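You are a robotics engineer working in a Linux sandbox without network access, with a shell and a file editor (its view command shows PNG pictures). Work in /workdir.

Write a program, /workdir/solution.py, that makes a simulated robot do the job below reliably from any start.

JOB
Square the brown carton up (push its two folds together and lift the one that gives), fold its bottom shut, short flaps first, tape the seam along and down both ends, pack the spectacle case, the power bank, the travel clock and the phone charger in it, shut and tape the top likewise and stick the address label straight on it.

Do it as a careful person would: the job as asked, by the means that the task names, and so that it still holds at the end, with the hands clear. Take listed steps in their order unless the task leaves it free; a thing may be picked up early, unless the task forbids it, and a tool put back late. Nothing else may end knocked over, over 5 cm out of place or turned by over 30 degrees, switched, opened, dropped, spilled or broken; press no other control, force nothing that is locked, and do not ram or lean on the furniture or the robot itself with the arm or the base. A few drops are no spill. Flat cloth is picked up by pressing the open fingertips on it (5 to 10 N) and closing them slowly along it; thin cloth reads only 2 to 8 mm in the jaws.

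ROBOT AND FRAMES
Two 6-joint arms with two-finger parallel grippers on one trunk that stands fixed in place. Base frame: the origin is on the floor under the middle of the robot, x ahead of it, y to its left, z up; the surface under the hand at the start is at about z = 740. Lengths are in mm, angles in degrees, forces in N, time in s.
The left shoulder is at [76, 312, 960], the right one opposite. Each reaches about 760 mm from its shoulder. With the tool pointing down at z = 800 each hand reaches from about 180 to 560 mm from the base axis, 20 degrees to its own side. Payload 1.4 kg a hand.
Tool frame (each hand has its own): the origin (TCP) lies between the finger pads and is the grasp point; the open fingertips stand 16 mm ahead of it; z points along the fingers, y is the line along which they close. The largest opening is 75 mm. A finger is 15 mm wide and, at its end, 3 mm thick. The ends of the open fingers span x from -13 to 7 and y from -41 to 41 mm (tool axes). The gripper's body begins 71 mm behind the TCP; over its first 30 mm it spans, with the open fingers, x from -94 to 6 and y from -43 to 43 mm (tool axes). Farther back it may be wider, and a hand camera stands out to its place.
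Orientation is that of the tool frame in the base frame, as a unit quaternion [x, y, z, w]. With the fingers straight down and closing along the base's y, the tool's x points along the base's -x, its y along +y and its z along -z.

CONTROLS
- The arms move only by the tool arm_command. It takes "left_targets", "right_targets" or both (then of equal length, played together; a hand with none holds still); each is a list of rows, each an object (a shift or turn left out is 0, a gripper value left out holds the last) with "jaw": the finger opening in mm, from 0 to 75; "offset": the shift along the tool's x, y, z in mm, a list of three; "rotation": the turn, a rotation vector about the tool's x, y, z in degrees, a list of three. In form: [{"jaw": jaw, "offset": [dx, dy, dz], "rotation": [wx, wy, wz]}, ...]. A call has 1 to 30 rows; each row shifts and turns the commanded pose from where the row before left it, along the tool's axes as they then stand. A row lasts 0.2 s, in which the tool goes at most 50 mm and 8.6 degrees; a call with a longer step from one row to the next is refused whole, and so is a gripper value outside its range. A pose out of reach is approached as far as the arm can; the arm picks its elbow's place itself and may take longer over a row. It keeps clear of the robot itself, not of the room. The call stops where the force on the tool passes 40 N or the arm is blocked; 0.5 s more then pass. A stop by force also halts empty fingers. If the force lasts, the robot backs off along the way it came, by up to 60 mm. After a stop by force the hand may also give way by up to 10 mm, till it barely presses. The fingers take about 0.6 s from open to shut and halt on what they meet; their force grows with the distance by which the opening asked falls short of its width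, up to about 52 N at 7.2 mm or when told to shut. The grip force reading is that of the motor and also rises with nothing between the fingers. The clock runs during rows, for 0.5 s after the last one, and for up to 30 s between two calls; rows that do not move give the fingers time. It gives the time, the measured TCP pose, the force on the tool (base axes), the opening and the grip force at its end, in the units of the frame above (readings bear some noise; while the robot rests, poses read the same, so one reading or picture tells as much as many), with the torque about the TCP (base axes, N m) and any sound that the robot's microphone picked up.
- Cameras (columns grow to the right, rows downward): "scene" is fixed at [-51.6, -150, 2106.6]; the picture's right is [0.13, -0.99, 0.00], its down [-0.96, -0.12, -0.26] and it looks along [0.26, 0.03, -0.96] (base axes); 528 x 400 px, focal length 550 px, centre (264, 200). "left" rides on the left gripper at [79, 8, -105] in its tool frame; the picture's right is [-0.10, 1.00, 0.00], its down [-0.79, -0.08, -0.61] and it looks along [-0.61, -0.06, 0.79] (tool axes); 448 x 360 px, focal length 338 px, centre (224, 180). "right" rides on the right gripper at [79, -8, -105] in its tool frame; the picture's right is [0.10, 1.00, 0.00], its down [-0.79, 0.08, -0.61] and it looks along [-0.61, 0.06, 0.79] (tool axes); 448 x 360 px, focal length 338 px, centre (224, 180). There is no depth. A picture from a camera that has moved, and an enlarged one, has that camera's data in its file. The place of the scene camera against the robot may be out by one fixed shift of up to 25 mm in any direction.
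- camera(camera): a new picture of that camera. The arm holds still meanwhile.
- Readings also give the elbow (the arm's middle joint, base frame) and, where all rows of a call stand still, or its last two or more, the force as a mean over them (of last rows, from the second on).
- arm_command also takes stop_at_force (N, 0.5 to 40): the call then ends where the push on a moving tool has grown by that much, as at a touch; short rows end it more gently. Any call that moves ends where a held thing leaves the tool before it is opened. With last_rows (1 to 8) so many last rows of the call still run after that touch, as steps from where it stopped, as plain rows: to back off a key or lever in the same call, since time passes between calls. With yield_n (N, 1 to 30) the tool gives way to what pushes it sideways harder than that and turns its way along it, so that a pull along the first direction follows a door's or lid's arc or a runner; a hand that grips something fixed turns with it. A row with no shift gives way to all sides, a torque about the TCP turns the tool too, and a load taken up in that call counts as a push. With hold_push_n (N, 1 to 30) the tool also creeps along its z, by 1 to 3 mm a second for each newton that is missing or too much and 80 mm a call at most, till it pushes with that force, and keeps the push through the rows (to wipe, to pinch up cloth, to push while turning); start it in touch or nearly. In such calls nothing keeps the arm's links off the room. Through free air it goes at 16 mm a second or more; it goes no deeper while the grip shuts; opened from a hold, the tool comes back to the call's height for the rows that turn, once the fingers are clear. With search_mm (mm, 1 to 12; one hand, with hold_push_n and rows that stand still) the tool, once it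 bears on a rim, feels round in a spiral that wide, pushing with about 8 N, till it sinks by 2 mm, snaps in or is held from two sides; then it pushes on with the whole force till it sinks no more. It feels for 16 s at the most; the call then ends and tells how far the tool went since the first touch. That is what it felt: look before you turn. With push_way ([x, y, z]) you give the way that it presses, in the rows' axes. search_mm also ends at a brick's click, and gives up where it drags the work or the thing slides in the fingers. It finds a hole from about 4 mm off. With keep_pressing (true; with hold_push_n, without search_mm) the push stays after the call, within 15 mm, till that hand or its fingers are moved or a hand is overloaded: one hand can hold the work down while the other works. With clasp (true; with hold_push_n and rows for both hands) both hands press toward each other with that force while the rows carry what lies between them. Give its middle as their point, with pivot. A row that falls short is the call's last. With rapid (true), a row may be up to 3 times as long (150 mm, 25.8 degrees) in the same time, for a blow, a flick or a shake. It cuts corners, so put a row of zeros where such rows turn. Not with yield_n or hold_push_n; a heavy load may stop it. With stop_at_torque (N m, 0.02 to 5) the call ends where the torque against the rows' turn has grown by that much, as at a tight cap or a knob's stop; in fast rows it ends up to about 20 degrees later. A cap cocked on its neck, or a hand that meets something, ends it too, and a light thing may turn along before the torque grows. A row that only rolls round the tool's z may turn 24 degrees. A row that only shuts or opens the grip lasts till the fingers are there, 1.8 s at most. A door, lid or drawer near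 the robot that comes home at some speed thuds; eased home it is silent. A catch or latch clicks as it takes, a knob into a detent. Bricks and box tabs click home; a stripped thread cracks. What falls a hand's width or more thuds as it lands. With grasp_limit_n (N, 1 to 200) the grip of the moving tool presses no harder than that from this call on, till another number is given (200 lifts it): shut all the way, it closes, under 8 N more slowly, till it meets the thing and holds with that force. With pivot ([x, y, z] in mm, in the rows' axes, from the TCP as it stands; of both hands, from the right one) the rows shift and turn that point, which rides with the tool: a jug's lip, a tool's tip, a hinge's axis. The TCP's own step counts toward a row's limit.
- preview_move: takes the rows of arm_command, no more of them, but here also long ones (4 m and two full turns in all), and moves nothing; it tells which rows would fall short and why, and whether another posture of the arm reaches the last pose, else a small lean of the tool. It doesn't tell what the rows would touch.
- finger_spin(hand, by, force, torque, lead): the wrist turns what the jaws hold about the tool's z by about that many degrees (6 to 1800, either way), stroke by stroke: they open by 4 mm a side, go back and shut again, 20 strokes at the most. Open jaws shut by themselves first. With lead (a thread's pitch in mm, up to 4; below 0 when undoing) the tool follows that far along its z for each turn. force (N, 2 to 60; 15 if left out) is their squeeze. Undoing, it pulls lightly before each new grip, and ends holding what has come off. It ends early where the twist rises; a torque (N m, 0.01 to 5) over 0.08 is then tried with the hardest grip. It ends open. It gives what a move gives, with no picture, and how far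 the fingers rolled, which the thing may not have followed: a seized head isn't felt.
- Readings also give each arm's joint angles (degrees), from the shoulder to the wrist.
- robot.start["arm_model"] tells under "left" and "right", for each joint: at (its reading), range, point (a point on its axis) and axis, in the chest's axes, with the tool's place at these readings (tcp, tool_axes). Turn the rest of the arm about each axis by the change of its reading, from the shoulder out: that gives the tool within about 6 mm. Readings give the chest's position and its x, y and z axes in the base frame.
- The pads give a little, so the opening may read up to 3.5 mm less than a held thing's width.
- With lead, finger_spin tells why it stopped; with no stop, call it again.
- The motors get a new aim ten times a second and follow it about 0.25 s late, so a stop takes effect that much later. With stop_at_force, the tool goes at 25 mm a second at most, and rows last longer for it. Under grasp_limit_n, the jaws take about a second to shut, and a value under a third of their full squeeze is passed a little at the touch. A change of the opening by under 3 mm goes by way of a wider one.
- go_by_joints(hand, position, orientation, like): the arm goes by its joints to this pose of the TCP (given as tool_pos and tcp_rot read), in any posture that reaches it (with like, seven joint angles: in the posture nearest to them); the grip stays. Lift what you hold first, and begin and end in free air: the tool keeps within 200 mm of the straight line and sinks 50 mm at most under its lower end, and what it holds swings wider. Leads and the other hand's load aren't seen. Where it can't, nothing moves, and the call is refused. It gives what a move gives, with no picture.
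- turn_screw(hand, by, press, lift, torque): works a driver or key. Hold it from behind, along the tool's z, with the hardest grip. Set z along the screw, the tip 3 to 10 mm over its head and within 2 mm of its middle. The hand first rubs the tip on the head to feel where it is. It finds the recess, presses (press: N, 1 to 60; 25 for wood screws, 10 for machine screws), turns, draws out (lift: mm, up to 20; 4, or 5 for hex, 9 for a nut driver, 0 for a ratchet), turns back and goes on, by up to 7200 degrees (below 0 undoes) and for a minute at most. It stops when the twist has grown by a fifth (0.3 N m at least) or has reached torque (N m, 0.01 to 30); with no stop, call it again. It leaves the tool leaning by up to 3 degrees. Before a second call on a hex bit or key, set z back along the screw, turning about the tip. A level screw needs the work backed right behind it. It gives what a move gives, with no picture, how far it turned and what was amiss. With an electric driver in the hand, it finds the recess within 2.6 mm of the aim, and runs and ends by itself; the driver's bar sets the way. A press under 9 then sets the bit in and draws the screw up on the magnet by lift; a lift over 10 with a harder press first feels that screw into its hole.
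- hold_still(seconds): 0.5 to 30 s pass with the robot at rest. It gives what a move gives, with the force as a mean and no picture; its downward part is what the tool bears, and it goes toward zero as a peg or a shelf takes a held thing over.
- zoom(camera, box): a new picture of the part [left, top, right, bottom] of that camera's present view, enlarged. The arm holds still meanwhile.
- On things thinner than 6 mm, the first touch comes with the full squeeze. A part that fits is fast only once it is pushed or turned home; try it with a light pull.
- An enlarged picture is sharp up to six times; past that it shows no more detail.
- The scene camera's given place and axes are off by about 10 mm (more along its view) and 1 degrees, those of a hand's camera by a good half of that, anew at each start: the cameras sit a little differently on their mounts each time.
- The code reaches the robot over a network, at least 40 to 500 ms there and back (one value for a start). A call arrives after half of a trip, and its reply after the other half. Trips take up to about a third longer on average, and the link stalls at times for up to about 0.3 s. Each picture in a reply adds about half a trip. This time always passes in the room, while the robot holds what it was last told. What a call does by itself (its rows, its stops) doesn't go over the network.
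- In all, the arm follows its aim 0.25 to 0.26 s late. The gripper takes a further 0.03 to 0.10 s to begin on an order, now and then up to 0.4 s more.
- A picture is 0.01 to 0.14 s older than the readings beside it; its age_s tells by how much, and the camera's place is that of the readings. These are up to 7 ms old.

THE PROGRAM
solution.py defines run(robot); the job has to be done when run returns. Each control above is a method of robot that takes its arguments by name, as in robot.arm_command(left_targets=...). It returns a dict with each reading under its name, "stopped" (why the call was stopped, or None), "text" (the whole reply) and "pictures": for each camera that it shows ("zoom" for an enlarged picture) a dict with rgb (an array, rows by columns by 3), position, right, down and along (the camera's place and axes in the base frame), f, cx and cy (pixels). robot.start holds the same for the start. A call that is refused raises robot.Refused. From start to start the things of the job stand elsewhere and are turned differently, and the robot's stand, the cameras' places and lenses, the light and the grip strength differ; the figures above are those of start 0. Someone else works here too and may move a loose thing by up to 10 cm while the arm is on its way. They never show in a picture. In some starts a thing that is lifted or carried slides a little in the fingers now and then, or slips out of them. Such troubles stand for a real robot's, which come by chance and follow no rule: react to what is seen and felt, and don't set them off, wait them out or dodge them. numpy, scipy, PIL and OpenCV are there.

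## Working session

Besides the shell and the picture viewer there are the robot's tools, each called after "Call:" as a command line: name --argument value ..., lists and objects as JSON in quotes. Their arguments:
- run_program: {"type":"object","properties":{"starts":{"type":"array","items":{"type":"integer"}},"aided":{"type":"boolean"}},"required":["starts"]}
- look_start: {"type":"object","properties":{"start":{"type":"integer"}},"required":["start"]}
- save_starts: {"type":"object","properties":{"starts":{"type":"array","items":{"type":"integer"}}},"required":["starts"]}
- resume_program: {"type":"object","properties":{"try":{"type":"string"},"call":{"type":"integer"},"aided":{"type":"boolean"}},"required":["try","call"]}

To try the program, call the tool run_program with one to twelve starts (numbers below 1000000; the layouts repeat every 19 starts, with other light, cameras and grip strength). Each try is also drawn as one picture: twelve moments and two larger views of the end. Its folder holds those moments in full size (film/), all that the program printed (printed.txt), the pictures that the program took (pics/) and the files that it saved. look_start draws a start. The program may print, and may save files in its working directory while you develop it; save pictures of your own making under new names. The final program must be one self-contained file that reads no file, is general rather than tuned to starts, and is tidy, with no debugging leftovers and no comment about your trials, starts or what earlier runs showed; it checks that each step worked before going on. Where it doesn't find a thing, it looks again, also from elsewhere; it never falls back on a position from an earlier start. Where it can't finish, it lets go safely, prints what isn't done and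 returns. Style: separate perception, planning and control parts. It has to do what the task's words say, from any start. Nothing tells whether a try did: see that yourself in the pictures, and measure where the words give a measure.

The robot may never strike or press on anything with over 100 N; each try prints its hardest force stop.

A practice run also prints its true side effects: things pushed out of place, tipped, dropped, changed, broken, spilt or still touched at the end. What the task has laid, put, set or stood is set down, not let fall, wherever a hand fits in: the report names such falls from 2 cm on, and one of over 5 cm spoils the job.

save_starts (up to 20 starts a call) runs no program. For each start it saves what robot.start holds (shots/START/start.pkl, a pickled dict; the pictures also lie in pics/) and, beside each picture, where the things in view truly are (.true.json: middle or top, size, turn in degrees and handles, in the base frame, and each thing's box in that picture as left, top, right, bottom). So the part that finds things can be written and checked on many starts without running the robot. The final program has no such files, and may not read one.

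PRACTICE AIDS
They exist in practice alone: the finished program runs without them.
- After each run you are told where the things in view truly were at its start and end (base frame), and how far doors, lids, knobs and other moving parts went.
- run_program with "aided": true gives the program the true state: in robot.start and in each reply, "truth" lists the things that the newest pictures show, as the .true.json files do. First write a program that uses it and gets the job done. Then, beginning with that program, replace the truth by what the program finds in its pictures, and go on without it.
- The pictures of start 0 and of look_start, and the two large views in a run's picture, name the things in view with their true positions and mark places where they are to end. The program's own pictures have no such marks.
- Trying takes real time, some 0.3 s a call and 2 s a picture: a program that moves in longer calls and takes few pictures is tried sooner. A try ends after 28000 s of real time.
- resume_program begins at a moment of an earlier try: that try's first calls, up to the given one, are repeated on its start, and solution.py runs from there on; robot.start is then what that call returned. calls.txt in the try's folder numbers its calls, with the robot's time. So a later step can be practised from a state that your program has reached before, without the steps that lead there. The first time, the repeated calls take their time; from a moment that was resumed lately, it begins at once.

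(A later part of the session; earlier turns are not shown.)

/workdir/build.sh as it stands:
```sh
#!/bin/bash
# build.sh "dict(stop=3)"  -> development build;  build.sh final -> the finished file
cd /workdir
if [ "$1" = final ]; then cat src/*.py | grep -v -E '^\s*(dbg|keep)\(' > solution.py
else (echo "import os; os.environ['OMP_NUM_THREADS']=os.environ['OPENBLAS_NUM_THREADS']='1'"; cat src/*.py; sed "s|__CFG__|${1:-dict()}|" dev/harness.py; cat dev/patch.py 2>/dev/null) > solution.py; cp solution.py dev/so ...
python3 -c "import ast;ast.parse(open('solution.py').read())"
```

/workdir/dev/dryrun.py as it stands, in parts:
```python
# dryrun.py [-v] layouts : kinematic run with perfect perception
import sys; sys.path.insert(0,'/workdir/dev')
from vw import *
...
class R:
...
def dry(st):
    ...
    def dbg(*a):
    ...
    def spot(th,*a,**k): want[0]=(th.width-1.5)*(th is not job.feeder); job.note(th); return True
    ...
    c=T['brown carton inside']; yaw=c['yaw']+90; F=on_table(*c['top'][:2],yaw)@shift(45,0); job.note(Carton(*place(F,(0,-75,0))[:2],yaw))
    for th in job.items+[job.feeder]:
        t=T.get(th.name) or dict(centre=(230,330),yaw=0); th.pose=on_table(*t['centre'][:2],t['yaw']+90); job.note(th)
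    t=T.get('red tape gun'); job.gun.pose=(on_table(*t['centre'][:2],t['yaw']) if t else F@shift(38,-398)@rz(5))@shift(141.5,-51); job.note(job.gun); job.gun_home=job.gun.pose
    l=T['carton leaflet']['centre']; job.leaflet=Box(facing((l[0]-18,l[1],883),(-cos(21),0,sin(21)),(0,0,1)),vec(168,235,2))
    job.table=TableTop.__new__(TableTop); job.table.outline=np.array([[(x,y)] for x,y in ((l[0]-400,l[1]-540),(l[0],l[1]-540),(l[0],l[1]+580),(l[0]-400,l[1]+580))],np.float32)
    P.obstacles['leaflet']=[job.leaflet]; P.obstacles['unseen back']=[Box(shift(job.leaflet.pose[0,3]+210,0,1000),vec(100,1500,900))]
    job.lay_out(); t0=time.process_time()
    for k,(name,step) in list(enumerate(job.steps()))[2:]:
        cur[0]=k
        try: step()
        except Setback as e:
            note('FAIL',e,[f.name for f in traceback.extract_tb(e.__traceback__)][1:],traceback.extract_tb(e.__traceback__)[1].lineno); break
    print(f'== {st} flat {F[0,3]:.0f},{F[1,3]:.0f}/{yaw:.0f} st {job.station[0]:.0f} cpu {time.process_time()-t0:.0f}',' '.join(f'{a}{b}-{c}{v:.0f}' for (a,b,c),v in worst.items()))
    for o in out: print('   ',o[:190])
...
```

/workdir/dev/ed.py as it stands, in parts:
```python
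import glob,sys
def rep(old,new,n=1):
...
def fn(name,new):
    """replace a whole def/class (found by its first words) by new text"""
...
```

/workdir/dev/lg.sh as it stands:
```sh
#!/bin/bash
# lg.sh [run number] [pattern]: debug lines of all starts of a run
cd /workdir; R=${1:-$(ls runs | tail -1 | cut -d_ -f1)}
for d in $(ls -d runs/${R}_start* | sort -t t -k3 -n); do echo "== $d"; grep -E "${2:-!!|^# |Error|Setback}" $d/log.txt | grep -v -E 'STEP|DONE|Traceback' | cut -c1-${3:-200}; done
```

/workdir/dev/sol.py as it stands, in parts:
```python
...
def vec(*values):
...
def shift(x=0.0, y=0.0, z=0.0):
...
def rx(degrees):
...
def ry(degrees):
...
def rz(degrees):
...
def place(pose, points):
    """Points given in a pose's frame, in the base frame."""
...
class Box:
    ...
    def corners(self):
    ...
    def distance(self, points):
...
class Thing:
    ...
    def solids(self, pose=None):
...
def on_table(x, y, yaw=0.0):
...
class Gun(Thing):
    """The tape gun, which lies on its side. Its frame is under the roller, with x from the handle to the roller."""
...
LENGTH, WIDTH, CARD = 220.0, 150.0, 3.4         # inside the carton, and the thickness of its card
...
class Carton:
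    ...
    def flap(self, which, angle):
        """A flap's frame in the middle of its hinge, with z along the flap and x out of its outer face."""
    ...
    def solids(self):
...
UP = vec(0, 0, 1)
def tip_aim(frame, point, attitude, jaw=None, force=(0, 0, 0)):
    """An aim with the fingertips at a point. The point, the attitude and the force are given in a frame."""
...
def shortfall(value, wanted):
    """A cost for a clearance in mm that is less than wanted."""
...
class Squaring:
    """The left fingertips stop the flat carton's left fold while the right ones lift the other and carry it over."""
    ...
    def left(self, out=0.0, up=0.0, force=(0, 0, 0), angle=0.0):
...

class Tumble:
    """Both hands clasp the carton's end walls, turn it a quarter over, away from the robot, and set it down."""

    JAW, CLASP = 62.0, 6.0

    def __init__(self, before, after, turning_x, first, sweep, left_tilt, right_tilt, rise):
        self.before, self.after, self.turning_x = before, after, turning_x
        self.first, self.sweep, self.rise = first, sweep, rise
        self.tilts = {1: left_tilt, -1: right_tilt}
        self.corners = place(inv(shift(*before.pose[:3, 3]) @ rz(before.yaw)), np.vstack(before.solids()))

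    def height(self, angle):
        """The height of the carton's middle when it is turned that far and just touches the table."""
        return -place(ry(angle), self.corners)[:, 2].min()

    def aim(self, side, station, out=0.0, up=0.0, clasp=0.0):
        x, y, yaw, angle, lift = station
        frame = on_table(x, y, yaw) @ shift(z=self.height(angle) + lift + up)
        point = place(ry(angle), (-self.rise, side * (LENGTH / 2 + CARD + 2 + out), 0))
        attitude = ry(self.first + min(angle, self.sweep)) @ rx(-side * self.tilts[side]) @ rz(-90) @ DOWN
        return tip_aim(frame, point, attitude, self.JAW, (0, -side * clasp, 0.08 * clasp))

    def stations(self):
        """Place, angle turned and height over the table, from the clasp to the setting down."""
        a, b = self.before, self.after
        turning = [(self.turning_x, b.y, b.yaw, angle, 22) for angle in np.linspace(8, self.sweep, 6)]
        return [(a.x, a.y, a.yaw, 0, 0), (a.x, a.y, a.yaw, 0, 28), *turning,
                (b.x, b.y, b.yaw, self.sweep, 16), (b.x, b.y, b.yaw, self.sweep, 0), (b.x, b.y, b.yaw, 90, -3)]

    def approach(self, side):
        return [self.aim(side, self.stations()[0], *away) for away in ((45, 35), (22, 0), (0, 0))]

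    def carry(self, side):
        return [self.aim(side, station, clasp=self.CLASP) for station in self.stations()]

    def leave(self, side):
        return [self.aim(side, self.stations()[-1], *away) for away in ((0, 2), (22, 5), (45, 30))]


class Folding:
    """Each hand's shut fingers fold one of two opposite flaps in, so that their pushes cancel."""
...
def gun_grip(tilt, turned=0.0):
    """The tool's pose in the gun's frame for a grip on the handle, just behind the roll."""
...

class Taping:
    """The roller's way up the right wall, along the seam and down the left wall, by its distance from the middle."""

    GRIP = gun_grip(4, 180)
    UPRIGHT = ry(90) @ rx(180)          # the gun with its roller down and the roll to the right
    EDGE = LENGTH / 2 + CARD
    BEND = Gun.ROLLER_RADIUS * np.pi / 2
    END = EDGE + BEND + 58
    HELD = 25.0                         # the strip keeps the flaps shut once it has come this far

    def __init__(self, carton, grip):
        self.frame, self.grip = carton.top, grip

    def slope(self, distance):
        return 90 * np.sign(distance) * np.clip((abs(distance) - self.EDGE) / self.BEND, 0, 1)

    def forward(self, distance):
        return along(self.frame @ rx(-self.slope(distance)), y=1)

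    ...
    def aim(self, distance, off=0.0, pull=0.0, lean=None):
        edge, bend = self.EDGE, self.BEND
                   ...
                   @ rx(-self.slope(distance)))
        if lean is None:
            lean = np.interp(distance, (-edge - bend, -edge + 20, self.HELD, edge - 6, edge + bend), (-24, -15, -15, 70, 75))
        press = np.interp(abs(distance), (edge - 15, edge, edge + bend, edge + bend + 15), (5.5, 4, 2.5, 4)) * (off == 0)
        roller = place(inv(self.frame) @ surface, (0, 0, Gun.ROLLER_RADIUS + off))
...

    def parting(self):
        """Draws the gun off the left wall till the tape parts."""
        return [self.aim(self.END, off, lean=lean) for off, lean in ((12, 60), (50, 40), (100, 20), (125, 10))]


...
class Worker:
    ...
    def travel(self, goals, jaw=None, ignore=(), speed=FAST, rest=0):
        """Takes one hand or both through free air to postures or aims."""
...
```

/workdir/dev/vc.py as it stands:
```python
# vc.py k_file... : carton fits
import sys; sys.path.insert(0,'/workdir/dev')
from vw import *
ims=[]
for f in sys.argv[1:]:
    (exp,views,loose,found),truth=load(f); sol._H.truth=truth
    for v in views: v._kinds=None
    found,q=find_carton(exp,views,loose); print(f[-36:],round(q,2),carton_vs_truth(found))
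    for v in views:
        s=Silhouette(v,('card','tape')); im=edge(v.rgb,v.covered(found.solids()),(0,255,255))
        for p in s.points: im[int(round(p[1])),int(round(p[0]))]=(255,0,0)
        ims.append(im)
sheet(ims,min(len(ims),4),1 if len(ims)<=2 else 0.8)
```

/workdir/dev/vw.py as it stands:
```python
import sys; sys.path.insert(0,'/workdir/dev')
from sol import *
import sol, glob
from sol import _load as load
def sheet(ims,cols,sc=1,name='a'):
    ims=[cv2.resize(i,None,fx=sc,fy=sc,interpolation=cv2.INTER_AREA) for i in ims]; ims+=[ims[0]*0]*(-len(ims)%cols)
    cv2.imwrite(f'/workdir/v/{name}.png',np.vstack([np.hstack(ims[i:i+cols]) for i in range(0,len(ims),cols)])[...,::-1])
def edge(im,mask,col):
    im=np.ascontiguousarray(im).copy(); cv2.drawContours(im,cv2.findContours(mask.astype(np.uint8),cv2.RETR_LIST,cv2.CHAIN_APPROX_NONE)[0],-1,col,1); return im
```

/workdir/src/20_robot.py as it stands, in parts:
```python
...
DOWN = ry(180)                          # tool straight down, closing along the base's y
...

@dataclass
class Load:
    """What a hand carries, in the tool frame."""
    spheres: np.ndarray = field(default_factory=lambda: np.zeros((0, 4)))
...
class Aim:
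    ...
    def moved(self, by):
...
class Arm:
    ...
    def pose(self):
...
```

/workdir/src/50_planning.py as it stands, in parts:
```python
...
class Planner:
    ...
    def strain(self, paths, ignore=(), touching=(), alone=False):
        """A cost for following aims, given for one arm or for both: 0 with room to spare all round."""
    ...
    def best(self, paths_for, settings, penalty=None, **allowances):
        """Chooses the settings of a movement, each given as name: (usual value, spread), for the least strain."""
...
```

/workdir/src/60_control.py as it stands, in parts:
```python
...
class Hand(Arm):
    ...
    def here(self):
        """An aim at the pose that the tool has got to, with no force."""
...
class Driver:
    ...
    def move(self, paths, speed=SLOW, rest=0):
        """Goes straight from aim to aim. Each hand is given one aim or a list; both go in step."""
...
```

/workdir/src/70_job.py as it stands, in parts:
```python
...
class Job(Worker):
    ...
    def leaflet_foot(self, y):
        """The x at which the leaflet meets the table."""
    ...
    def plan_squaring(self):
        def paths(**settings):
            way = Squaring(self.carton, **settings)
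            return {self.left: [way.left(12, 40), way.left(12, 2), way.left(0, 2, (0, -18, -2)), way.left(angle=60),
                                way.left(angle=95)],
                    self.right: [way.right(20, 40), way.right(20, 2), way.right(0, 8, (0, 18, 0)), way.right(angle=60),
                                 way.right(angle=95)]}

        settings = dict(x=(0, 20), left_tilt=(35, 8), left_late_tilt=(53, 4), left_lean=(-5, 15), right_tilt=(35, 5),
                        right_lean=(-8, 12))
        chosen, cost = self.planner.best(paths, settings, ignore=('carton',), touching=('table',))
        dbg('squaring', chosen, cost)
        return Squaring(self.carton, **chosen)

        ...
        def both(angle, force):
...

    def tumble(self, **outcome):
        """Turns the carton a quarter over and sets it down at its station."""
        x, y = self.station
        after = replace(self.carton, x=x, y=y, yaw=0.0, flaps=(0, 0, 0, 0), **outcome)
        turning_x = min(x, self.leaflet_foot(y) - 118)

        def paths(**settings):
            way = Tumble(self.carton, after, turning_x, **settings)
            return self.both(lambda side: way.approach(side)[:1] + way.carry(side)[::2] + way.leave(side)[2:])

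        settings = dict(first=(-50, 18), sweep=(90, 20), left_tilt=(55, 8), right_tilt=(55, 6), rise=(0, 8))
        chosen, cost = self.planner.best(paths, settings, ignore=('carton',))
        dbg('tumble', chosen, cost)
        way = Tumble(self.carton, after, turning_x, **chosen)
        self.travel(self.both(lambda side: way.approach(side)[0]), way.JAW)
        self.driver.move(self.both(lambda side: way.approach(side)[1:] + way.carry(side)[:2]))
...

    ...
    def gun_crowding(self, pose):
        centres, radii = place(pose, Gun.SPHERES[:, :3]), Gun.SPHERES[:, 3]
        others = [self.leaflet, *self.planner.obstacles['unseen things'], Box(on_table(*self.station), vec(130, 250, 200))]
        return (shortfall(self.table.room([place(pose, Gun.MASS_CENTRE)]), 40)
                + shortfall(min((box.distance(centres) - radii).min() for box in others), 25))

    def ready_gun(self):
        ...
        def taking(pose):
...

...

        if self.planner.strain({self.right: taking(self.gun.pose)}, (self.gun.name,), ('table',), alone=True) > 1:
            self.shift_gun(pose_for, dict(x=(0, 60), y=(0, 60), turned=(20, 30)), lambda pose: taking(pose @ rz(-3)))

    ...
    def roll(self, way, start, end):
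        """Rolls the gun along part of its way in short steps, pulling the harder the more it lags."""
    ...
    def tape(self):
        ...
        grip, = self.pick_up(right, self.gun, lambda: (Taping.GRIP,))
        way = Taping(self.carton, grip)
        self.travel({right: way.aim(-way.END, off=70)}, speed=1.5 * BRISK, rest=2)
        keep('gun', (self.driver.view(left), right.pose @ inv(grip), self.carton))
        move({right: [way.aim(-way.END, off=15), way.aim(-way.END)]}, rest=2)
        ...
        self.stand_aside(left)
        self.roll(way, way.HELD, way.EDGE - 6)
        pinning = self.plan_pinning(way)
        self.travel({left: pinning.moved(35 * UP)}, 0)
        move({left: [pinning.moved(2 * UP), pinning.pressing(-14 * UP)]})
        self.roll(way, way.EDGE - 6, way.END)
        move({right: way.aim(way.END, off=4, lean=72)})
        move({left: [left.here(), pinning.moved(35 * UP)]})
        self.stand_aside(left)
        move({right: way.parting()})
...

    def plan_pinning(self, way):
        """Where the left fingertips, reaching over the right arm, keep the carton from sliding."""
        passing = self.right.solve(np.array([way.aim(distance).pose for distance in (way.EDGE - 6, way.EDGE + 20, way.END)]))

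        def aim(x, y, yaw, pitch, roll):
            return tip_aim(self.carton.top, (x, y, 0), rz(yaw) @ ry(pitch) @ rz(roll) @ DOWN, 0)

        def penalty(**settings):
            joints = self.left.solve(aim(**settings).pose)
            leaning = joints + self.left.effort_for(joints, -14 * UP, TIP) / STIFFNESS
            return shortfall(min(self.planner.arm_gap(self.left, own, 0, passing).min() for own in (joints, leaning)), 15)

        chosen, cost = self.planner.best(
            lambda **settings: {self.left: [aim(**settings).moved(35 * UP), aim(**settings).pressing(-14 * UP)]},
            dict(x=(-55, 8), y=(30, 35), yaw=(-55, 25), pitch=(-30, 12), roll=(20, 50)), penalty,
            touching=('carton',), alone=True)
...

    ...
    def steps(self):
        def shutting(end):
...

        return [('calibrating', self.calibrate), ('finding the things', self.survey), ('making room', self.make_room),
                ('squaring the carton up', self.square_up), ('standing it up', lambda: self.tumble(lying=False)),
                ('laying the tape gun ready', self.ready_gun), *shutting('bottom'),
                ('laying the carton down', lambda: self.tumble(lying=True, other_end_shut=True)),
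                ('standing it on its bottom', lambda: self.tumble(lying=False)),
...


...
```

```bash
cd /workdir && dev/lg.sh 061 '!!|^# ' 190 | tail -32; python3 dev/vc.py $(ls runs/061_start9/k_*carton.pkl | tail -1)
```

```text
== runs/061_start9
# 59 shift plan power bank [1.9 0.6]
# 61 spot power bank 0.9 363,46/12 err -0.2,0.7/-0.1
# 64 grasp [-0.9 -0.4 -0.5]
# 76 carton 0.9 342,-220/-0.8 c2.0 f[0 0 0 0] err [ 3.2 -0.5 -0.3] | bw:178 carton 340,-145,742 y-90 t0
# 76 squaring {x=3.0 left_tilt=34.1 left_late_tilt=52.0 left_lean=-11.0 right_tilt=29.0 right_lean=-14.7} 14.6 r1s17:ape gun=1
# 80 levels [  -3.9  202.     1.4   -2.6 -200.7    3.6]
# 86 contact [  -3.7  201.7    2.     5.8 -170.9   11.8]
# 87 0 18 [  -5.4  202.7    1.5    3.2 -171.8   13. ] bw:177 carton 339,-131,742 y-89 t0 lw:3
# 88 10 18 [  -5.1  203.6    0.8    2.7 -169.6   36.7] bw:169 carton 338,-131,742 y-90 t0 lw:11
# 89 12 6 [  -3.6  202.7    1.8    1.1 -168.7   40.7] bw:170 carton 339,-131,744 y-90 t1 lw:10
# 90 25 3 [  -3.4  203.1    2.     4.6 -164.1   69.4] bw:172 carton 340,-130,755 y-89 t7 lw:8
# 91 40 2 [  -3.2  206.2    1.6   11.  -152.7  101.2] bw:172 carton 343,-125,764 y-88 t12 lw:8
# 92 60 2 [  -3.4  206.8    1.9    9.6 -115.   131.6] bw:135 carton 343,-126,748 y-88 t3 lw:45
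# 93 75 2 [ -2.9 206.5   2.2   3.4 -66.2 148.8] bw:109 carton 341,-127,742 y-89 t0 lw:71
# 94 90 2 [ -2.9 206.5   2.2   2.3 -19.2 157.9] bw:90 carton 341,-127,743 y-89 t0 lw:90
# 98 over [-32.3 362.6 131.4  19.6 112.8 113.7] bw:45 carton 360,-107,742 y-87 t0 lw:135
# 104 carton 0.8 355,-129/1.5 c84.9 f[0 0 0 0] err [ 4.2  2.1 -0.3] | bw:96 carton 351,-125,742 y-90 t0 lw:84 rw:84
# 105 tumble {first=-48.3 sweep=66.0 left_tilt=55.2 right_tilt=54.5 rise=-4.1} 4.6 
# 108 span 236.0 [-2.2  4.2 -4.1] [ 1.4 -0.8  1.3] bw:91 carton 351,-130,769 y-89 t1 lw:89 rw:89
# 109 turned 234.9 [-2.1  2.5 -1.7] [ 1.2 -1.6 -3.5] bw:91 carton 324,-112,871 y-90 t66 lw:89 rw:89
# 110 down 234.4 [-6.2  2.1 14.8] [-2.2 -1.4 13.4] bw:91 carton 318,-112,852 y-90 t69 lw:89 rw:89
# 114 carton 0.6 431,-97/5.0 c86.0 f[0 0 0 0] err [30.4 12.9  8. ] | bw:91 carton 324,-111,858 y-90 t69 lw:89 rw:89
# 119 carton 0.5 424,-116/11.3 c84.4 f[0 0 0 0] err [35.3  0.1  4. ] | bw:99 carton 312,-124,862 y-78 t72 fbf:3 lw:81 rw:81
# 123 carton 0.5 422,-113/4.1 c87.7 f[0 0 0 0] err [ 7.9 -3.7  0. ] | btf:3? bw:98 carton 337,-112,866 y-85 t90 lw:82 rw:82
runs/061_start9/k_0123_carton.pkl 0.52 422,-113/4.1 c87.7 f[0 0 0 0] err [ 7.9 -3.7  0. ] | btf:3 bw:98 carton 337,-112,866 y-85 t90 lw:82 rw:82
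```

View /workdir/v/a.png

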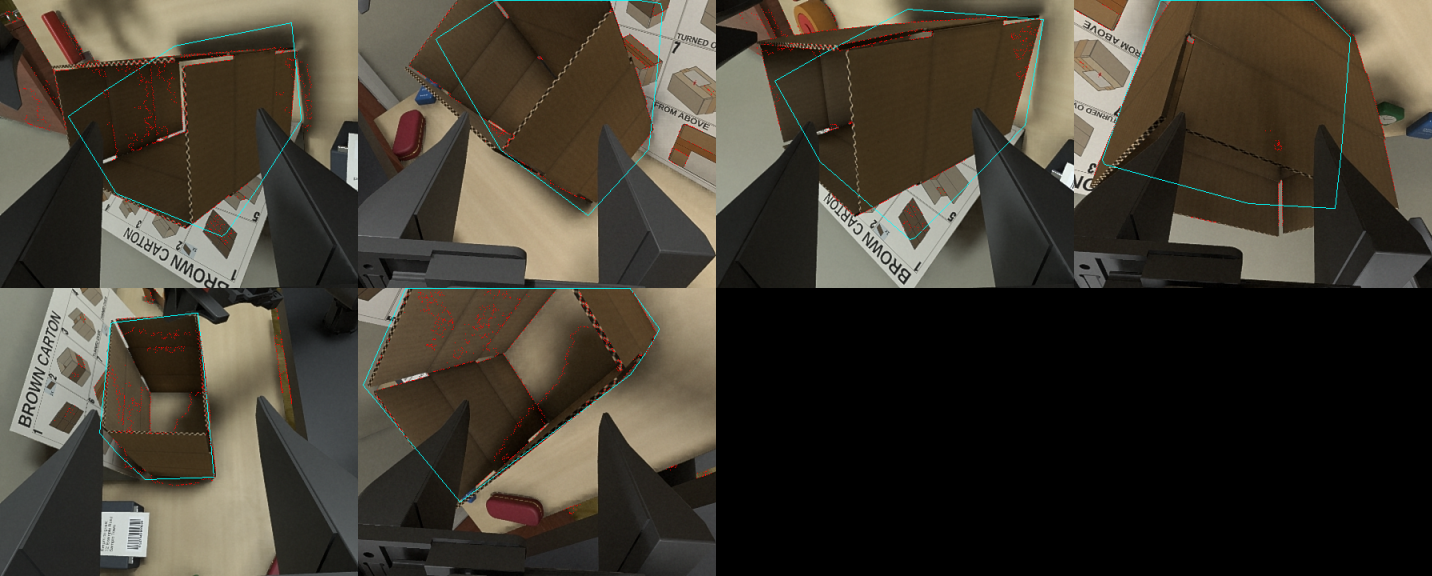

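```bash
cd /workdir && cat > /tmp/e.py <<'EOF'
import sys; sys.path.insert(0,'/workdir/dev')
from ed import *
fn('Tumble','''
class Tumble:
    """Both hands clasp the carton's end walls, turn it over by an angle, away from the robot, and set it down."""

    JAW, CLASP = 62.0, 6.0
    SETTINGS = dict(middle=(-25, 20), short_by=(0, 7), left_tilt=(55, 10), right_tilt=(55, 10), late_tilt=(0, 12),
                    x=(0, 12), z=(0, 12), turning_x=(0, 25))

    def __init__(self, before, after, angle, middle, short_by, left_tilt, right_tilt, late_tilt, x, z, turning_x):
        self.before, self.after, self.angle, self.turning_x = before, after, angle, after.x + turning_x
        self.sweep = max(angle - abs(short_by), 0)      # the carton tips the rest of the way as it is set down
        self.first, self.spot = middle - self.sweep / 2, (x, z)
        self.tilts, self.late_tilt = {1: left_tilt, -1: right_tilt}, late_tilt
        self.corners = place(inv(shift(*before.pose[:3, 3]) @ rz(before.yaw)), np.vstack(before.solids()))
        self.edge = self.corners[place(ry(45), self.corners)[:, 2].argmin()]

    def frame(self, station):
        """The level frame in the carton's middle, placed as if the carton rolled home over its lower edge."""
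        x, y, yaw, angle, lift = station
        ahead = (place(ry(self.angle), self.edge) - place(ry(max(angle, self.angle - 30)), self.edge))[0]
        return on_table(x, y, yaw) @ shift(ahead * (angle > 0), 0, lift - place(ry(angle), self.corners)[:, 2].min())

    def aim(self, side, station, out=0.0, up=0.0, clasp=0.0):
        angle = station[3]
        point = place(ry(angle), (self.spot[0], side * (LENGTH / 2 + CARD + 2 + out), self.spot[1])) + up * UP
        tilt = self.tilts[side] + self.late_tilt * angle / 90
        attitude = ry(self.first + min(angle, self.sweep)) @ rx(-side * tilt) @ rz(-90) @ DOWN
        return tip_aim(self.frame(station), point, attitude, self.JAW, (0, -side * clasp, 0.08 * clasp))

    def stations(self):
        """Place, angle turned and height over the table, from the clasp to the setting down."""
        a, b = self.before, self.after
        turning = [(self.turning_x, b.y, b.yaw, angle, 22) for angle in np.linspace(0.1, 1, 6) * self.sweep]
        return [(a.x, a.y, a.yaw, 0, 0), (a.x, a.y, a.yaw, 0, 28), *turning,
                (b.x, b.y, b.yaw, self.sweep, 14), (b.x, b.y, b.yaw, self.sweep, 0), (b.x, b.y, b.yaw, self.angle, -3)]

    def swept(self):
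        """The places that the carton's corners pass."""
        return np.vstack([place(self.frame(station) @ ry(station[3]), self.corners) for station in self.stations()[2:]])

    def approach(self, side):
        return [self.aim(side, self.stations()[0], *away) for away in ((45, 35), (22, 0), (0, 0))]

    def carry(self, side):
        return [self.aim(side, station, clasp=self.CLASP) for station in self.stations()]

    def leave(self, side):
        return [self.aim(side, self.stations()[-1], *away) for away in ((0, 2), (22, 5), (45, 25))]
''')
rep("""        turning_x = min(x, self.leaflet_foot(y) - 118)

        def paths(**settings):
            way = Tumble(self.carton, after, turning_x, **settings)
            return self.both(lambda side: way.approach(side)[:1] + way.carry(side)[::2] + way.leave(side)[2:])

        settings = dict(first=(-50, 18), sweep=(90, 20), left_tilt=(55, 8), right_tilt=(55, 6), rise=(0, 8))
        chosen, cost = self.planner.best(paths, settings, ignore=('carton',))
        dbg('tumble', chosen, cost)
        way = Tumble(self.carton, after, turning_x, **chosen)
""","""
        def paths(**settings):
            way = Tumble(self.carton, after, angle, **settings)
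            return self.both(lambda side: way.approach(side)[:1] + way.carry(side)[::2] + way.leave(side)[2:])

        def penalty(**settings):
            return 2 * shortfall(self.leaflet.distance(Tumble(self.carton, after, angle, **settings).swept()).min(), 18)

        chosen, cost = self.planner.best(paths, Tumble.SETTINGS, penalty, ignore=('carton',))
        dbg('tumble', chosen, cost)
        way = Tumble(self.carton, after, angle, **chosen)
""")
rep('''    def tumble(self, **outcome):
        """Turns the carton a quarter over and sets it down at its station."""''','''    def tumble(self, angle=90, **outcome):
        """Turns the carton over by an angle and sets it down at its station."""''')
rep("after = replace(self.carton, x=x, y=y, yaw=0.0, flaps=(0, 0, 0, 0), **outcome)","after = replace(self.carton, x=x, y=y, yaw=0.0, **outcome)")
rep("self.tumble(lying=True, other_end_shut=True)","self.tumble(lying=True, other_end_shut=True, flaps=(0,) * 4)")
EOF
python3 /tmp/e.py; ./build.sh "dict(stop=9)"; sed -i "s/for k,(name,step) in list(enumerate(job.steps()))\[2:\]:/for k,(name,step) in list(enumerate(job.steps()))[2:int(os.environ.get('STOP',99))]:\n        if str(k) in os.environ.get('SKIP','').split(','):\n            if k in (8,18): job.note(replace(job.carton,flaps=(90,)*4))\n            continue/" dev/dryrun.py; sed -i 's/o\[:190\]/o[:230]/' dev/dryrun.py; export SKIP=5,6,7,8,9 STOP=12; python3 dev/dryrun.py 9 0 3 > /tmp/d1.txt 2>&1 & python3 dev/dryrun.py 12 15 18; wait; cat /tmp/d1.txt
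```

```text
== 12 flat 490,-195/0 st 420 cpu 14 
    3:squaring {x=-12.1 left_tilt=35.2 left_late_tilt=51.8 left_lean=-7.3 right_tilt=30.5 right_lean=-20.9} 6.5 
== 15 flat 340,-245/0 st 395 cpu 18 
    3:squaring {x=-12.4 left_tilt=37.3 left_late_tilt=51.3 left_lean=-1.2 right_tilt=30.4 right_lean=-19.7} 6.8 
    4:tumble {middle=-24.1 short_by=6.7 left_tilt=47.8 right_tilt=52.6 late_tilt=-8.6 x=7.9 z=10.0 turning_x=-7.6} 7.3 r7J4=84 pen0.1
    11:tumble {middle=-20.1 short_by=6.7 left_tilt=44.8 right_tilt=52.2 late_tilt=-5.3 x=-12.4 z=-5.5 turning_x=-7.9} 8.4 l1*J4=-83 pen0.1
== 18 flat 291,-139/10 st 386 cpu 15 
    3:squaring {x=-2.2 left_tilt=29.8 left_late_tilt=50.0 left_lean=8.9 right_tilt=29.2 right_lean=-16.7} 15.3 r1s17:ape gun=4
    4:tumble {middle=-15.4 short_by=-13.9 left_tilt=55.8 right_tilt=43.5 late_tilt=1.1 x=21.7 z=5.1 turning_x=20.6} 46.0 l0J3=170 l1*J4=-86 r7J4=85 pen0.1
== 9 flat 340,-145/0 st 396 cpu 16 
    3:squaring {x=-2.3 left_tilt=36.9 left_late_tilt=51.8 left_lean=-4.6 right_tilt=28.7 right_lean=-16.8} 11.1 r1s12:ape gun=4
    4:tumble {middle=-20.4 short_by=-8.2 left_tilt=44.1 right_tilt=46.1 late_tilt=-1.1 x=10.3 z=-4.6 turning_x=-14.0} 12.1 r7J4=85 pen0.1
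    11:tumble {middle=-22.0 short_by=-6.3 left_tilt=45.4 right_tilt=56.5 late_tilt=-8.5 x=-2.4 z=6.5 turning_x=1.0} 6.3  pen0.1
== 0 flat 271,-113/5 st 396 cpu 19 
    2:shift plan travel clock [20.5 20.1 16.2  6.8]
    3:squaring {x=20.9 left_tilt=38.2 left_late_tilt=51.4 left_lean=0.7 right_tilt=27.7 right_lean=-9.7} 29.1 r1s17:ape gun=-3
    4:tumble {middle=-19.1 short_by=13.9 left_tilt=45.2 right_tilt=46.6 late_tilt=-5.8 x=10.5 z=12.0 turning_x=-25.0} 36.5 l0J3=172 r7J4=85 pen0.1
== 3 flat 485,-263/1 st 405 cpu 15 
    3:squaring {x=-11.1 left_tilt=36.4 left_late_tilt=53.1 left_lean=-7.5 right_tilt=30.9 right_lean=-21.6} 6.9 
```

```bash
cd /workdir && cat > /tmp/e.py <<'EOF'
import sys; sys.path.insert(0,'/workdir/dev')
from ed import *
fn('plan_pinning','''
    def plan_pinning(self, way):
        """Where the left fingertips, reaching over the right arm, keep the carton from sliding."""
        def paths(lean, **settings):
            over, _, pressing = way.pinning(**settings)
            last = replace(way, last_lean=lean)
            return {self.left: [over, pressing, pressing],
                    self.right: [last.aim(distance) for distance in (way.PINNED, way.PINNED, way.END)]}

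        settings = dict(lean=(82, 6), x=(-55, 8), y=(10, 35), yaw=(-72, 25), pitch=(-28, 12), roll=(25, 35))
        chosen, cost = self.planner.best(paths, settings, touching=('carton', 'table'))
        dbg('pinning', chosen, cost)
        way.last_lean = chosen.pop('lean')
        return way.pinning(**chosen)
''')
rep('''class Taping:
''','''@dataclass
class Taping:
''')
rep('''    GRIP = gun_grip(4, 180)
''','''    carton: Carton
    grip: np.ndarray
    last_lean: float = 82.0

    GRIP = gun_grip(4, 180)
''')
rep('''    def __init__(self, carton, grip):
        self.frame, self.grip = carton.top, grip
''','''    def __post_init__(self):
        self.frame = self.carton.top
''')
rep('''come this far
''','''come this far
    PINNED = EDGE + 6                   # from here on the roller would push the carton away
''')
rep('''            lean = np.interp(distance, (-edge - bend, -edge + 20, self.HELD, edge - 6, edge + bend), (-24, -15, -15, 70, 75))
''','''            lean = np.interp(distance, (-edge - bend, -edge + 20, self.HELD, edge - 6, self.PINNED),
                             (-24, -15, -15, 68, self.last_lean))
''')
rep('''    def parting(self):
''','''    def pinning(self, x, y, yaw, pitch, roll):
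        """The left fingertips' way down onto the near flap."""
        return [tip_aim(self.frame, (x, y, up), rz(yaw) @ ry(pitch) @ rz(roll) @ DOWN, 0, -force * UP)
                for up, force in ((35, 0), (2, 0), (0, 13))]

    def parting(self):
''')
rep("""        way = Taping(self.carton, grip)
""","""        way = Taping(self.carton, grip)
        over, *pinning = self.plan_pinning(way)
""")
rep("""        self.roll(way, way.HELD, way.EDGE - 6)
        pinning = self.plan_pinning(way)
        self.travel({left: pinning.moved(35 * UP)}, 0)
        move({left: [pinning.moved(2 * UP), pinning.pressing(-14 * UP)]})
        self.roll(way, way.EDGE - 6, way.END)
        move({right: way.aim(way.END, off=4, lean=72)})
        move({left: [left.here(), pinning.moved(35 * UP)]})
""","""        self.roll(way, way.HELD, way.PINNED)
        self.travel({left: over}, 0)
        move({left: pinning})
        self.roll(way, way.PINNED, way.END)
        move({right: way.aim(way.END, off=4)})
        move({left: [left.here(), over]})
""")
rep("""        dbg('tumble', chosen, cost)
""","""        dbg('tumble', chosen, cost)
        if cost > 15 and angle and not self.at_station():
            self.tumble(0)
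            return self.tumble(angle, **outcome)
""")
rep("""    def tumble(self, angle=90""","""    def at_station(self):
        return norm(vec(self.carton.x, self.carton.y) - self.station) < 25 and abs(self.carton.yaw) < 7

    def tumble(self, angle=90""")
rep("""                ('squaring the carton up', self.square_up), ('standing it up', lambda: self.tumble(lying=False)),
                ('laying the tape gun ready', self.ready_gun), *shutting('bottom'),""",
"""                ('laying the tape gun ready', self.ready_gun), ('squaring the carton up', self.square_up),
                ('standing it up', lambda: self.tumble(lying=False)), *shutting('bottom'),""")
rep("""        others = [self.leaflet, *self.planner.obstacles['unseen things'], Box(on_table(*self.station), vec(130, 250, 200))]
""","""        flat = on_table(self.carton.x, self.carton.y, self.carton.yaw)
        others = [self.leaflet, *self.planner.obstacles['unseen things'], Box(on_table(*self.station), vec(130, 250, 200)),
                  Box(flat, vec(110, Squaring.FOLD + 85, 200))]
""")
rep("""        if self.planner.strain({self.right: taking(self.gun.pose)}, (self.gun.name,), ('table',), alone=True) > 1:
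""","""        strain = self.planner.strain({self.right: taking(self.gun.pose)}, (self.gun.name,), ('table',), alone=True)
        if strain + self.gun_crowding(self.gun.pose) > 1:
""")
EOF
python3 /tmp/e.py; ./build.sh "dict(stop=9)"; export SKIP=6,7,16,17,12,13,14,15,20 STOP=22; python3 dev/dryrun.py 9 0 3 > /tmp/d1.txt 2>&1 & python3 dev/dryrun.py 12 15 18; wait; cat /tmp/d1.txt
```

```text
== 12 flat 490,-195/0 st 420 cpu 2 
    3:gun shift {tilt=-12.6 x=-63.0 y=-42.9 turned=13.6} 4.5  pen0.0
    3:FAIL the right arm cannot take the pose that is needed ['ready_gun', 'shift_gun', 'set_down', 'travel', 'route'] 1929
== 15 flat 340,-245/0 st 395 cpu 43 
    5:tumble {middle=-20.3 short_by=7.8 left_tilt=47.4 right_tilt=46.6 late_tilt=-2.5 x=10.3 z=-8.1 turning_x=-12.3} 9.8 r7J4=84 pen0.1
    11:tumble {middle=-20.1 short_by=7.1 left_tilt=45.1 right_tilt=53.1 late_tilt=-1.0 x=-8.9 z=-10.3 turning_x=1.2} 8.8 l1*J4=-84 pen0.1
== 18 flat 291,-139/10 st 386 cpu 31 
    4:squaring {x=4.5 left_tilt=38.1 left_late_tilt=50.9 left_lean=6.5 right_tilt=31.5 right_lean=-17.4} 5.0 
    5:tumble {middle=-15.8 short_by=11.6 left_tilt=52.9 right_tilt=44.6 late_tilt=0.8 x=20.4 z=-1.7 turning_x=15.2} 33.3 l1*J4=-85 r7J4=85 pen0.1
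    5:tumble {middle=-25.2 short_by=-0.6 left_tilt=56.1 right_tilt=54.5 late_tilt=-0.1 x=1.3 z=-1.1 turning_x=3.7} 5.3  pen5.3
    5:tumble {middle=-21.1 short_by=7.3 left_tilt=47.2 right_tilt=49.2 late_tilt=-5.4 x=9.0 z=0.8 turning_x=4.6} 7.4 l1*J4=-83 r7J4=84 pen0.1
    11:tumble {middle=-19.4 short_by=-6.5 left_tilt=47.1 right_tilt=48.4 late_tilt=-2.6 x=3.3 z=-2.9 turning_x=-6.0} 4.1  pen0.1
== 9 flat 340,-145/0 st 396 cpu 24 
    5:tumble {middle=-21.4 short_by=-8.8 left_tilt=45.3 right_tilt=48.9 late_tilt=-4.5 x=10.2 z=-1.1 turning_x=-7.1} 10.5 l1*J4=-83 r7J4=84 pen0.1
== 0 flat 271,-113/5 st 396 cpu 35 
    2:shift plan travel clock [20.5 20.1 16.2  6.8]
    5:tumble {middle=-16.3 short_by=11.2 left_tilt=45.4 right_tilt=49.8 late_tilt=-13.4 x=20.8 z=-5.7 turning_x=9.5} 34.5 l0J3=172 r7J4=84 pen0.1
    5:tumble {middle=-25.6 short_by=0.2 left_tilt=54.0 right_tilt=53.0 late_tilt=-0.3 x=0.3 z=1.5 turning_x=4.5} 5.4  pen5.3
    5:tumble {middle=-21.2 short_by=-7.1 left_tilt=48.4 right_tilt=48.1 late_tilt=-13.5 x=8.1 z=0.2 turning_x=-15.4} 10.1 l1*J4=-83 r7J4=84 pen0.1
== 3 flat 485,-263/1 st 405 cpu 3 
    3:gun shift {tilt=-27.9 x=-69.8 y=-34.2 turned=5.6} 41.8 r2J6=114 r1s30: things=-1 pen6.1
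    3:FAIL the right arm cannot take the pose that is needed ['ready_gun', 'shift_gun', 'pick_up', 'hover', 'travel', 'route'] 1929
```

Call:
resume_program --try "061_start9" --call 73 --aided true

```text
start 9: the program ran to its end; ended at 133 s after 7 calls; force stops 0; side effects: none; picture: runs/062_start9/film.png
truly, at the start (base frame, mm): spectacle case middle [219.0, 194.0, 757.0], turned 149.0 degrees; brown carton inside top [295.0, -145.0, 818.0], turned -90.0 degrees; power bank middle [363.0, 45.0, 751.0], turned 102.0 degrees; travel clock middle [380.0, 220.0, 753.0], turned 115.0 degrees; phone charger middle [497.0, 243.0, 754.0], turned 21.0 degrees; address label middle [510.0, 120.0, 815.0], turned -90.0 degrees; brown carton left bottom flap middle [255.0, -110.0, 748.0], turned to 0.0 degrees (shut 90.0, open 0.0); brown carton left wall middle [340.0, -110.0, 748.0], turned to 2.0 degrees (shut 90.0, open 0.0); brown carton front bottom flap middle [251.0, -145.0, 742.0], turned to 0.0 degrees (shut 90.0, open 0.0); brown carton left top flap middle [425.0, -110.0, 748.0], turned to 0.0 degrees (shut 90.0, open 0.0); brown carton back wall middle [340.0, -295.0, 751.0], turned to 178.0 degrees (shut 90.0, open 0.0); brown carton back bottom flap middle [251.0, -295.0, 751.0], turned to 0.0 degrees (shut 90.0, open 0.0); brown carton front top flap middle [429.0, -145.0, 742.0], turned to 0.0 degrees (shut 90.0, open 0.0); brown carton back top flap middle [429.0, -295.0, 751.0], turned to 0.0 degrees (shut 90.0, open 0.0); carton leaflet middle [569.0, -210.0, 883.0], turned -90.0 degrees; label feeder middle [536.0, 120.0, 777.0], turned -90.0 degrees
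truly, at the end (base frame, mm): brown carton middle [340.0, -145.0, 742.0], turned -90.0 degrees; spectacle case middle [219.0, 194.0, 757.0], turned 149.0 degrees; brown carton inside top [295.0, -145.0, 818.0], turned -90.0 degrees; power bank middle [327.0, 312.0, 751.0], turned 134.0 degrees; travel clock middle [380.0, 220.0, 753.0], turned 115.0 degrees; phone charger middle [497.0, 243.0, 754.0], turned 21.0 degrees; address label middle [510.0, 120.0, 815.0], turned -90.0 degrees; red tape gun middle [378.0, -543.0, 769.0], turned 5.0 degrees; brown carton right wall middle [340.0, -330.0, 744.0], turned to 2.0 degrees (shut 90.0, open 0.0); brown carton right top flap middle [425.0, -330.0, 744.0], turned to -0.0 degrees (shut 90.0, open 0.0); brown carton back wall middle [340.0, -295.0, 751.0], turned to 178.0 degrees (shut 90.0, open 0.0); brown carton back bottom flap middle [251.0, -295.0, 751.0], turned to 0.0 degrees (shut 90.0, open 0.0); label feeder middle [536.0, 120.0, 777.0], turned -90.0 degrees; brown carton back top flap middle [429.0, -295.0, 751.0], turned to 0.0 degrees (shut 90.0, open 0.0); carton leaflet middle [569.0, -210.0, 883.0], turned -90.0 degrees; brown carton left wall middle [340.0, -110.0, 748.0], turned to 2.0 degrees (shut 90.0, open 0.0)
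truly, parts that move: brown carton left bottom flap turns from 90 (shut) to 0 (open) degrees: 0 at the start, 0 to 0 on the way, 0 at the end; brown carton left wall turns from 90 (shut) to 0 (open) degrees: 2 at the start, 2 to 2 on the way, 2 at the end; brown carton front bottom flap turns from 90 (shut) to 0 (open) degrees: 0 at the start, 0 to 0 on the way, 0 at the end; brown carton left top flap turns from 90 (shut) to 0 (open) degrees: 0 at the start, 0 to 0 on the way, 0 at the end; brown carton back wall turns from 90 (shut) to 0 (open) degrees: 178 at the start, 178 to 178 on the way, 178 at the end; brown carton back bottom flap turns from 90 (shut) to 0 (open) degrees: 0 at the start, 0 to 0 on the way, 0 at the end; brown carton front top flap turns from 90 (shut) to 0 (open) degrees: 0 at the start, 0 to 0 on the way, 0 at the end; brown carton back top flap turns from 90 (shut) to 0 (open) degrees: 0 at the start, 0 to 0 on the way, 0 at the end
FAIL 3 laying the tape gun ready 80 Setback('the tape gun was not gripped')
real 27 cpu 1
```

```bash
cd /workdir && dev/lg.sh 062 '!!|^# ' 170 | tail -62
```

```text
== runs/062_start9
# 73 gun shift {tilt=1.5 x=6.6 y=-43.9 turned=13.6} 0.9  pen0.0
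# 75 spot tape gun 0.9 381,-541/4 err 2.8,1.5/-0.7
# 77 grasp [-3.   0.5 10.2]
```

```bash
cd /workdir && grep -v '^ \|^#' runs/062_start9/log.txt | cut -c1-60; ls runs/062_start9 runs/062_start9/film runs/062_start9/pics | head -40; python3 dev/mont.py a 3 1 runs/062_start9/pics/*right.png runs/062_start9/film/0[68]*
```

```text
74 arm r[321,-571,832] w75 bw:178 carton 340,-145,742 y-90 t
76 arm r[320,-573,802] w56 bw:178 carton 340,-145,742 y-90 t
77 arm r[319,-573,773] w56 bw:178 carton 340,-145,742 y-90 t
78 arm r[317,-572,775] w56 bw:178 carton 340,-145,742 y-90 t
79 arm r[317,-572,775] w56 bw:178 carton 340,-145,742 y-90 t
80 arm r[316,-570,842] w56 bw:178 carton 340,-145,742 y-90 t
<run_path>.Setback: the tape gun was not gripped

runs/062_start9:
calls.txt
film
film.png
log.txt
pics
printed.txt
solution.py

runs/062_start9/film:
00_90s.png
01_99s.png
02_99s.png
03_105s.png
04_111s.png
05_111s.png
06_118s.png
07_118s.png
08_126s.png
09_133s.png
10_133s.png
11_133s.png

runs/062_start9/pics:
096_right.json
096_right.png
(400, 1920, 3)
```

View /workdir/v/a.png

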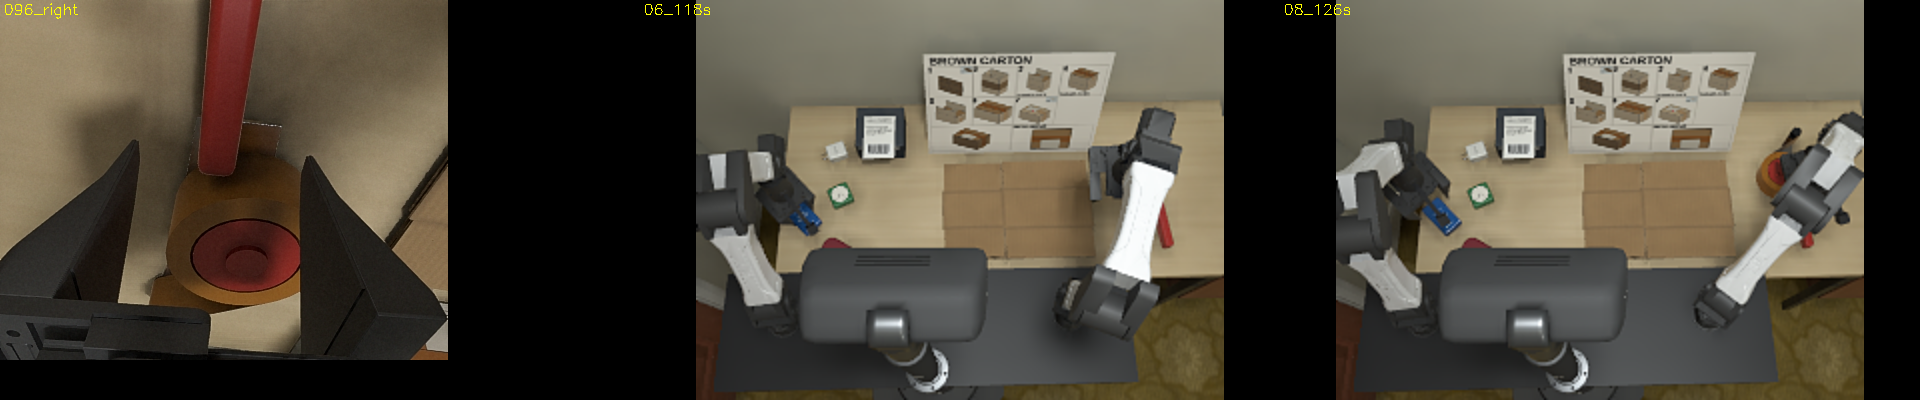

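```bash
cd /workdir && cat > /tmp/e.py <<'EOF'
import sys; sys.path.insert(0,'/workdir/dev')
from ed import *
fn('gun_grip','''
def gun_grip(tilt, turned=False):
    """The tool's pose in the gun's frame for a grip on the handle. Turned, the fingers' narrow side faces the roll."""
    x, z = (-195, Gun.MIDDLE - 7) if turned else (-208 - 0.6 * max(tilt, 0), Gun.MIDDLE - 2)
    return shift(x, 30.8, z) @ rz(2.2 + 180 * turned) @ ry(tilt) @ DOWN
''')
rep("gun_grip(4, 180)","gun_grip(4, turned=True)")
EOF
python3 /tmp/e.py; ./build.sh "dict(stop=9)"
```

```text
(no output)
```

Call:
resume_program --try "061_start9" --call 73 --aided true

```text
start 9: the program ran to its end; ended at 283 s after 72 calls; force stops 0; side effects: none; picture: runs/063_start9/film.png
truly, at the start (base frame, mm): spectacle case middle [219.0, 194.0, 757.0], turned 149.0 degrees; brown carton inside top [295.0, -145.0, 818.0], turned -90.0 degrees; power bank middle [363.0, 45.0, 751.0], turned 102.0 degrees; travel clock middle [380.0, 220.0, 753.0], turned 115.0 degrees; phone charger middle [497.0, 243.0, 754.0], turned 21.0 degrees; address label middle [510.0, 120.0, 815.0], turned -90.0 degrees; brown carton left bottom flap middle [255.0, -110.0, 748.0], turned to 0.0 degrees (shut 90.0, open 0.0); brown carton left wall middle [340.0, -110.0, 748.0], turned to 2.0 degrees (shut 90.0, open 0.0); brown carton front bottom flap middle [251.0, -145.0, 742.0], turned to 0.0 degrees (shut 90.0, open 0.0); brown carton left top flap middle [425.0, -110.0, 748.0], turned to 0.0 degrees (shut 90.0, open 0.0); brown carton back wall middle [340.0, -295.0, 751.0], turned to 178.0 degrees (shut 90.0, open 0.0); brown carton back bottom flap middle [251.0, -295.0, 751.0],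 turned to 0.0 degrees (shut 90.0, open 0.0); brown carton front top flap middle [429.0, -145.0, 742.0], turned to 0.0 degrees (shut 90.0, open 0.0); brown carton back top flap middle [429.0, -295.0, 751.0], turned to 0.0 degrees (shut 90.0, open 0.0); carton leaflet middle [569.0, -210.0, 883.0], turned -90.0 degrees; label feeder middle [536.0, 120.0, 777.0], turned -90.0 degrees
truly, at the end (base frame, mm): brown carton middle [328.0, -113.0, 866.0], turned -78.0 degrees; spectacle case middle [219.0, 194.0, 757.0], turned 149.0 degrees; brown carton inside top [403.0, -97.0, 911.0], turned -78.0 degrees; power bank middle [327.0, 312.0, 751.0], turned 134.0 degrees; travel clock middle [380.0, 220.0, 753.0], turned 115.0 degrees; address label middle [510.0, 120.0, 815.0], turned -90.0 degrees; brown carton left bottom flap middle [382.0, -6.0, 951.0], turned to 1.4 degrees (shut 90.0, open 0.0); brown carton front bottom flap middle [329.0, -113.0, 955.0], turned to 1.2 degrees (shut 90.0, open 0.0); brown carton left wall middle [382.0, -5.0, 866.0], turned to 76.9 degrees (shut 90.0, open 0.0); brown carton right bottom flap middle [428.0, -224.0, 951.0], turned to -0.0 degrees (shut 90.0, open 0.0); brown carton right wall middle [428.0, -224.0, 866.0], turned to 76.9 degrees (shut 90.0, open 0.0); brown carton left top flap middle [382.0, -6.0, 782.0], turned to 1.3 degrees (shut 90.0, open 0.0); brown carton back bottom flap middle [482.0, -115.0, 955.0], turned to 0.0 degrees (shut 90.0, open 0.0); brown carton front top flap middle [328.0, -113.0, 778.0], turned to 0.4 degrees (shut 90.0, open 0.0); brown carton right top flap middle [428.0, -224.0, 782.0], turned to -0.4 degrees (shut 90.0, open 0.0); brown carton back wall middle [482.0, -115.0, 866.0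], turned to 103.1 degrees (shut 90.0, open 0.0)
truly, parts that move: brown carton left bottom flap turns from 90 (shut) to 0 (open) degrees: 0 at the start, 0 to 2.2 on the way, 1.4 at the end; brown carton left wall turns from 90 (shut) to 0 (open) degrees: 2 at the start, 2 to 135 on the way, 76.9 at the end; brown carton front bottom flap turns from 90 (shut) to 0 (open) degrees: 0 at the start, 0 to 1.3 on the way, 1.2 at the end; brown carton left top flap turns from 90 (shut) to 0 (open) degrees: 0 at the start, 0 to 2.6 on the way, 1.3 at the end; brown carton back wall turns from 90 (shut) to 0 (open) degrees: 178 at the start, 45 to 178 on the way, 103.1 at the end; brown carton back bottom flap turns from 90 (shut) to 0 (open) degrees: 0 at the start, 0 to 0 on the way, 0 at the end; brown carton front top flap turns from 90 (shut) to 0 (open) degrees: 0 at the start, 0 to 10.7 on the way, 0.4 at the end; brown carton back top flap turns from 90 (shut) to 0 (open) degrees: 0 at the start, -0.2 to 4.6 on the way, 4.6 at the end
4@88 5@119 FAIL 5 standing it up 145 Setback('the carton is not as it should be')
real 118 cpu 14
```

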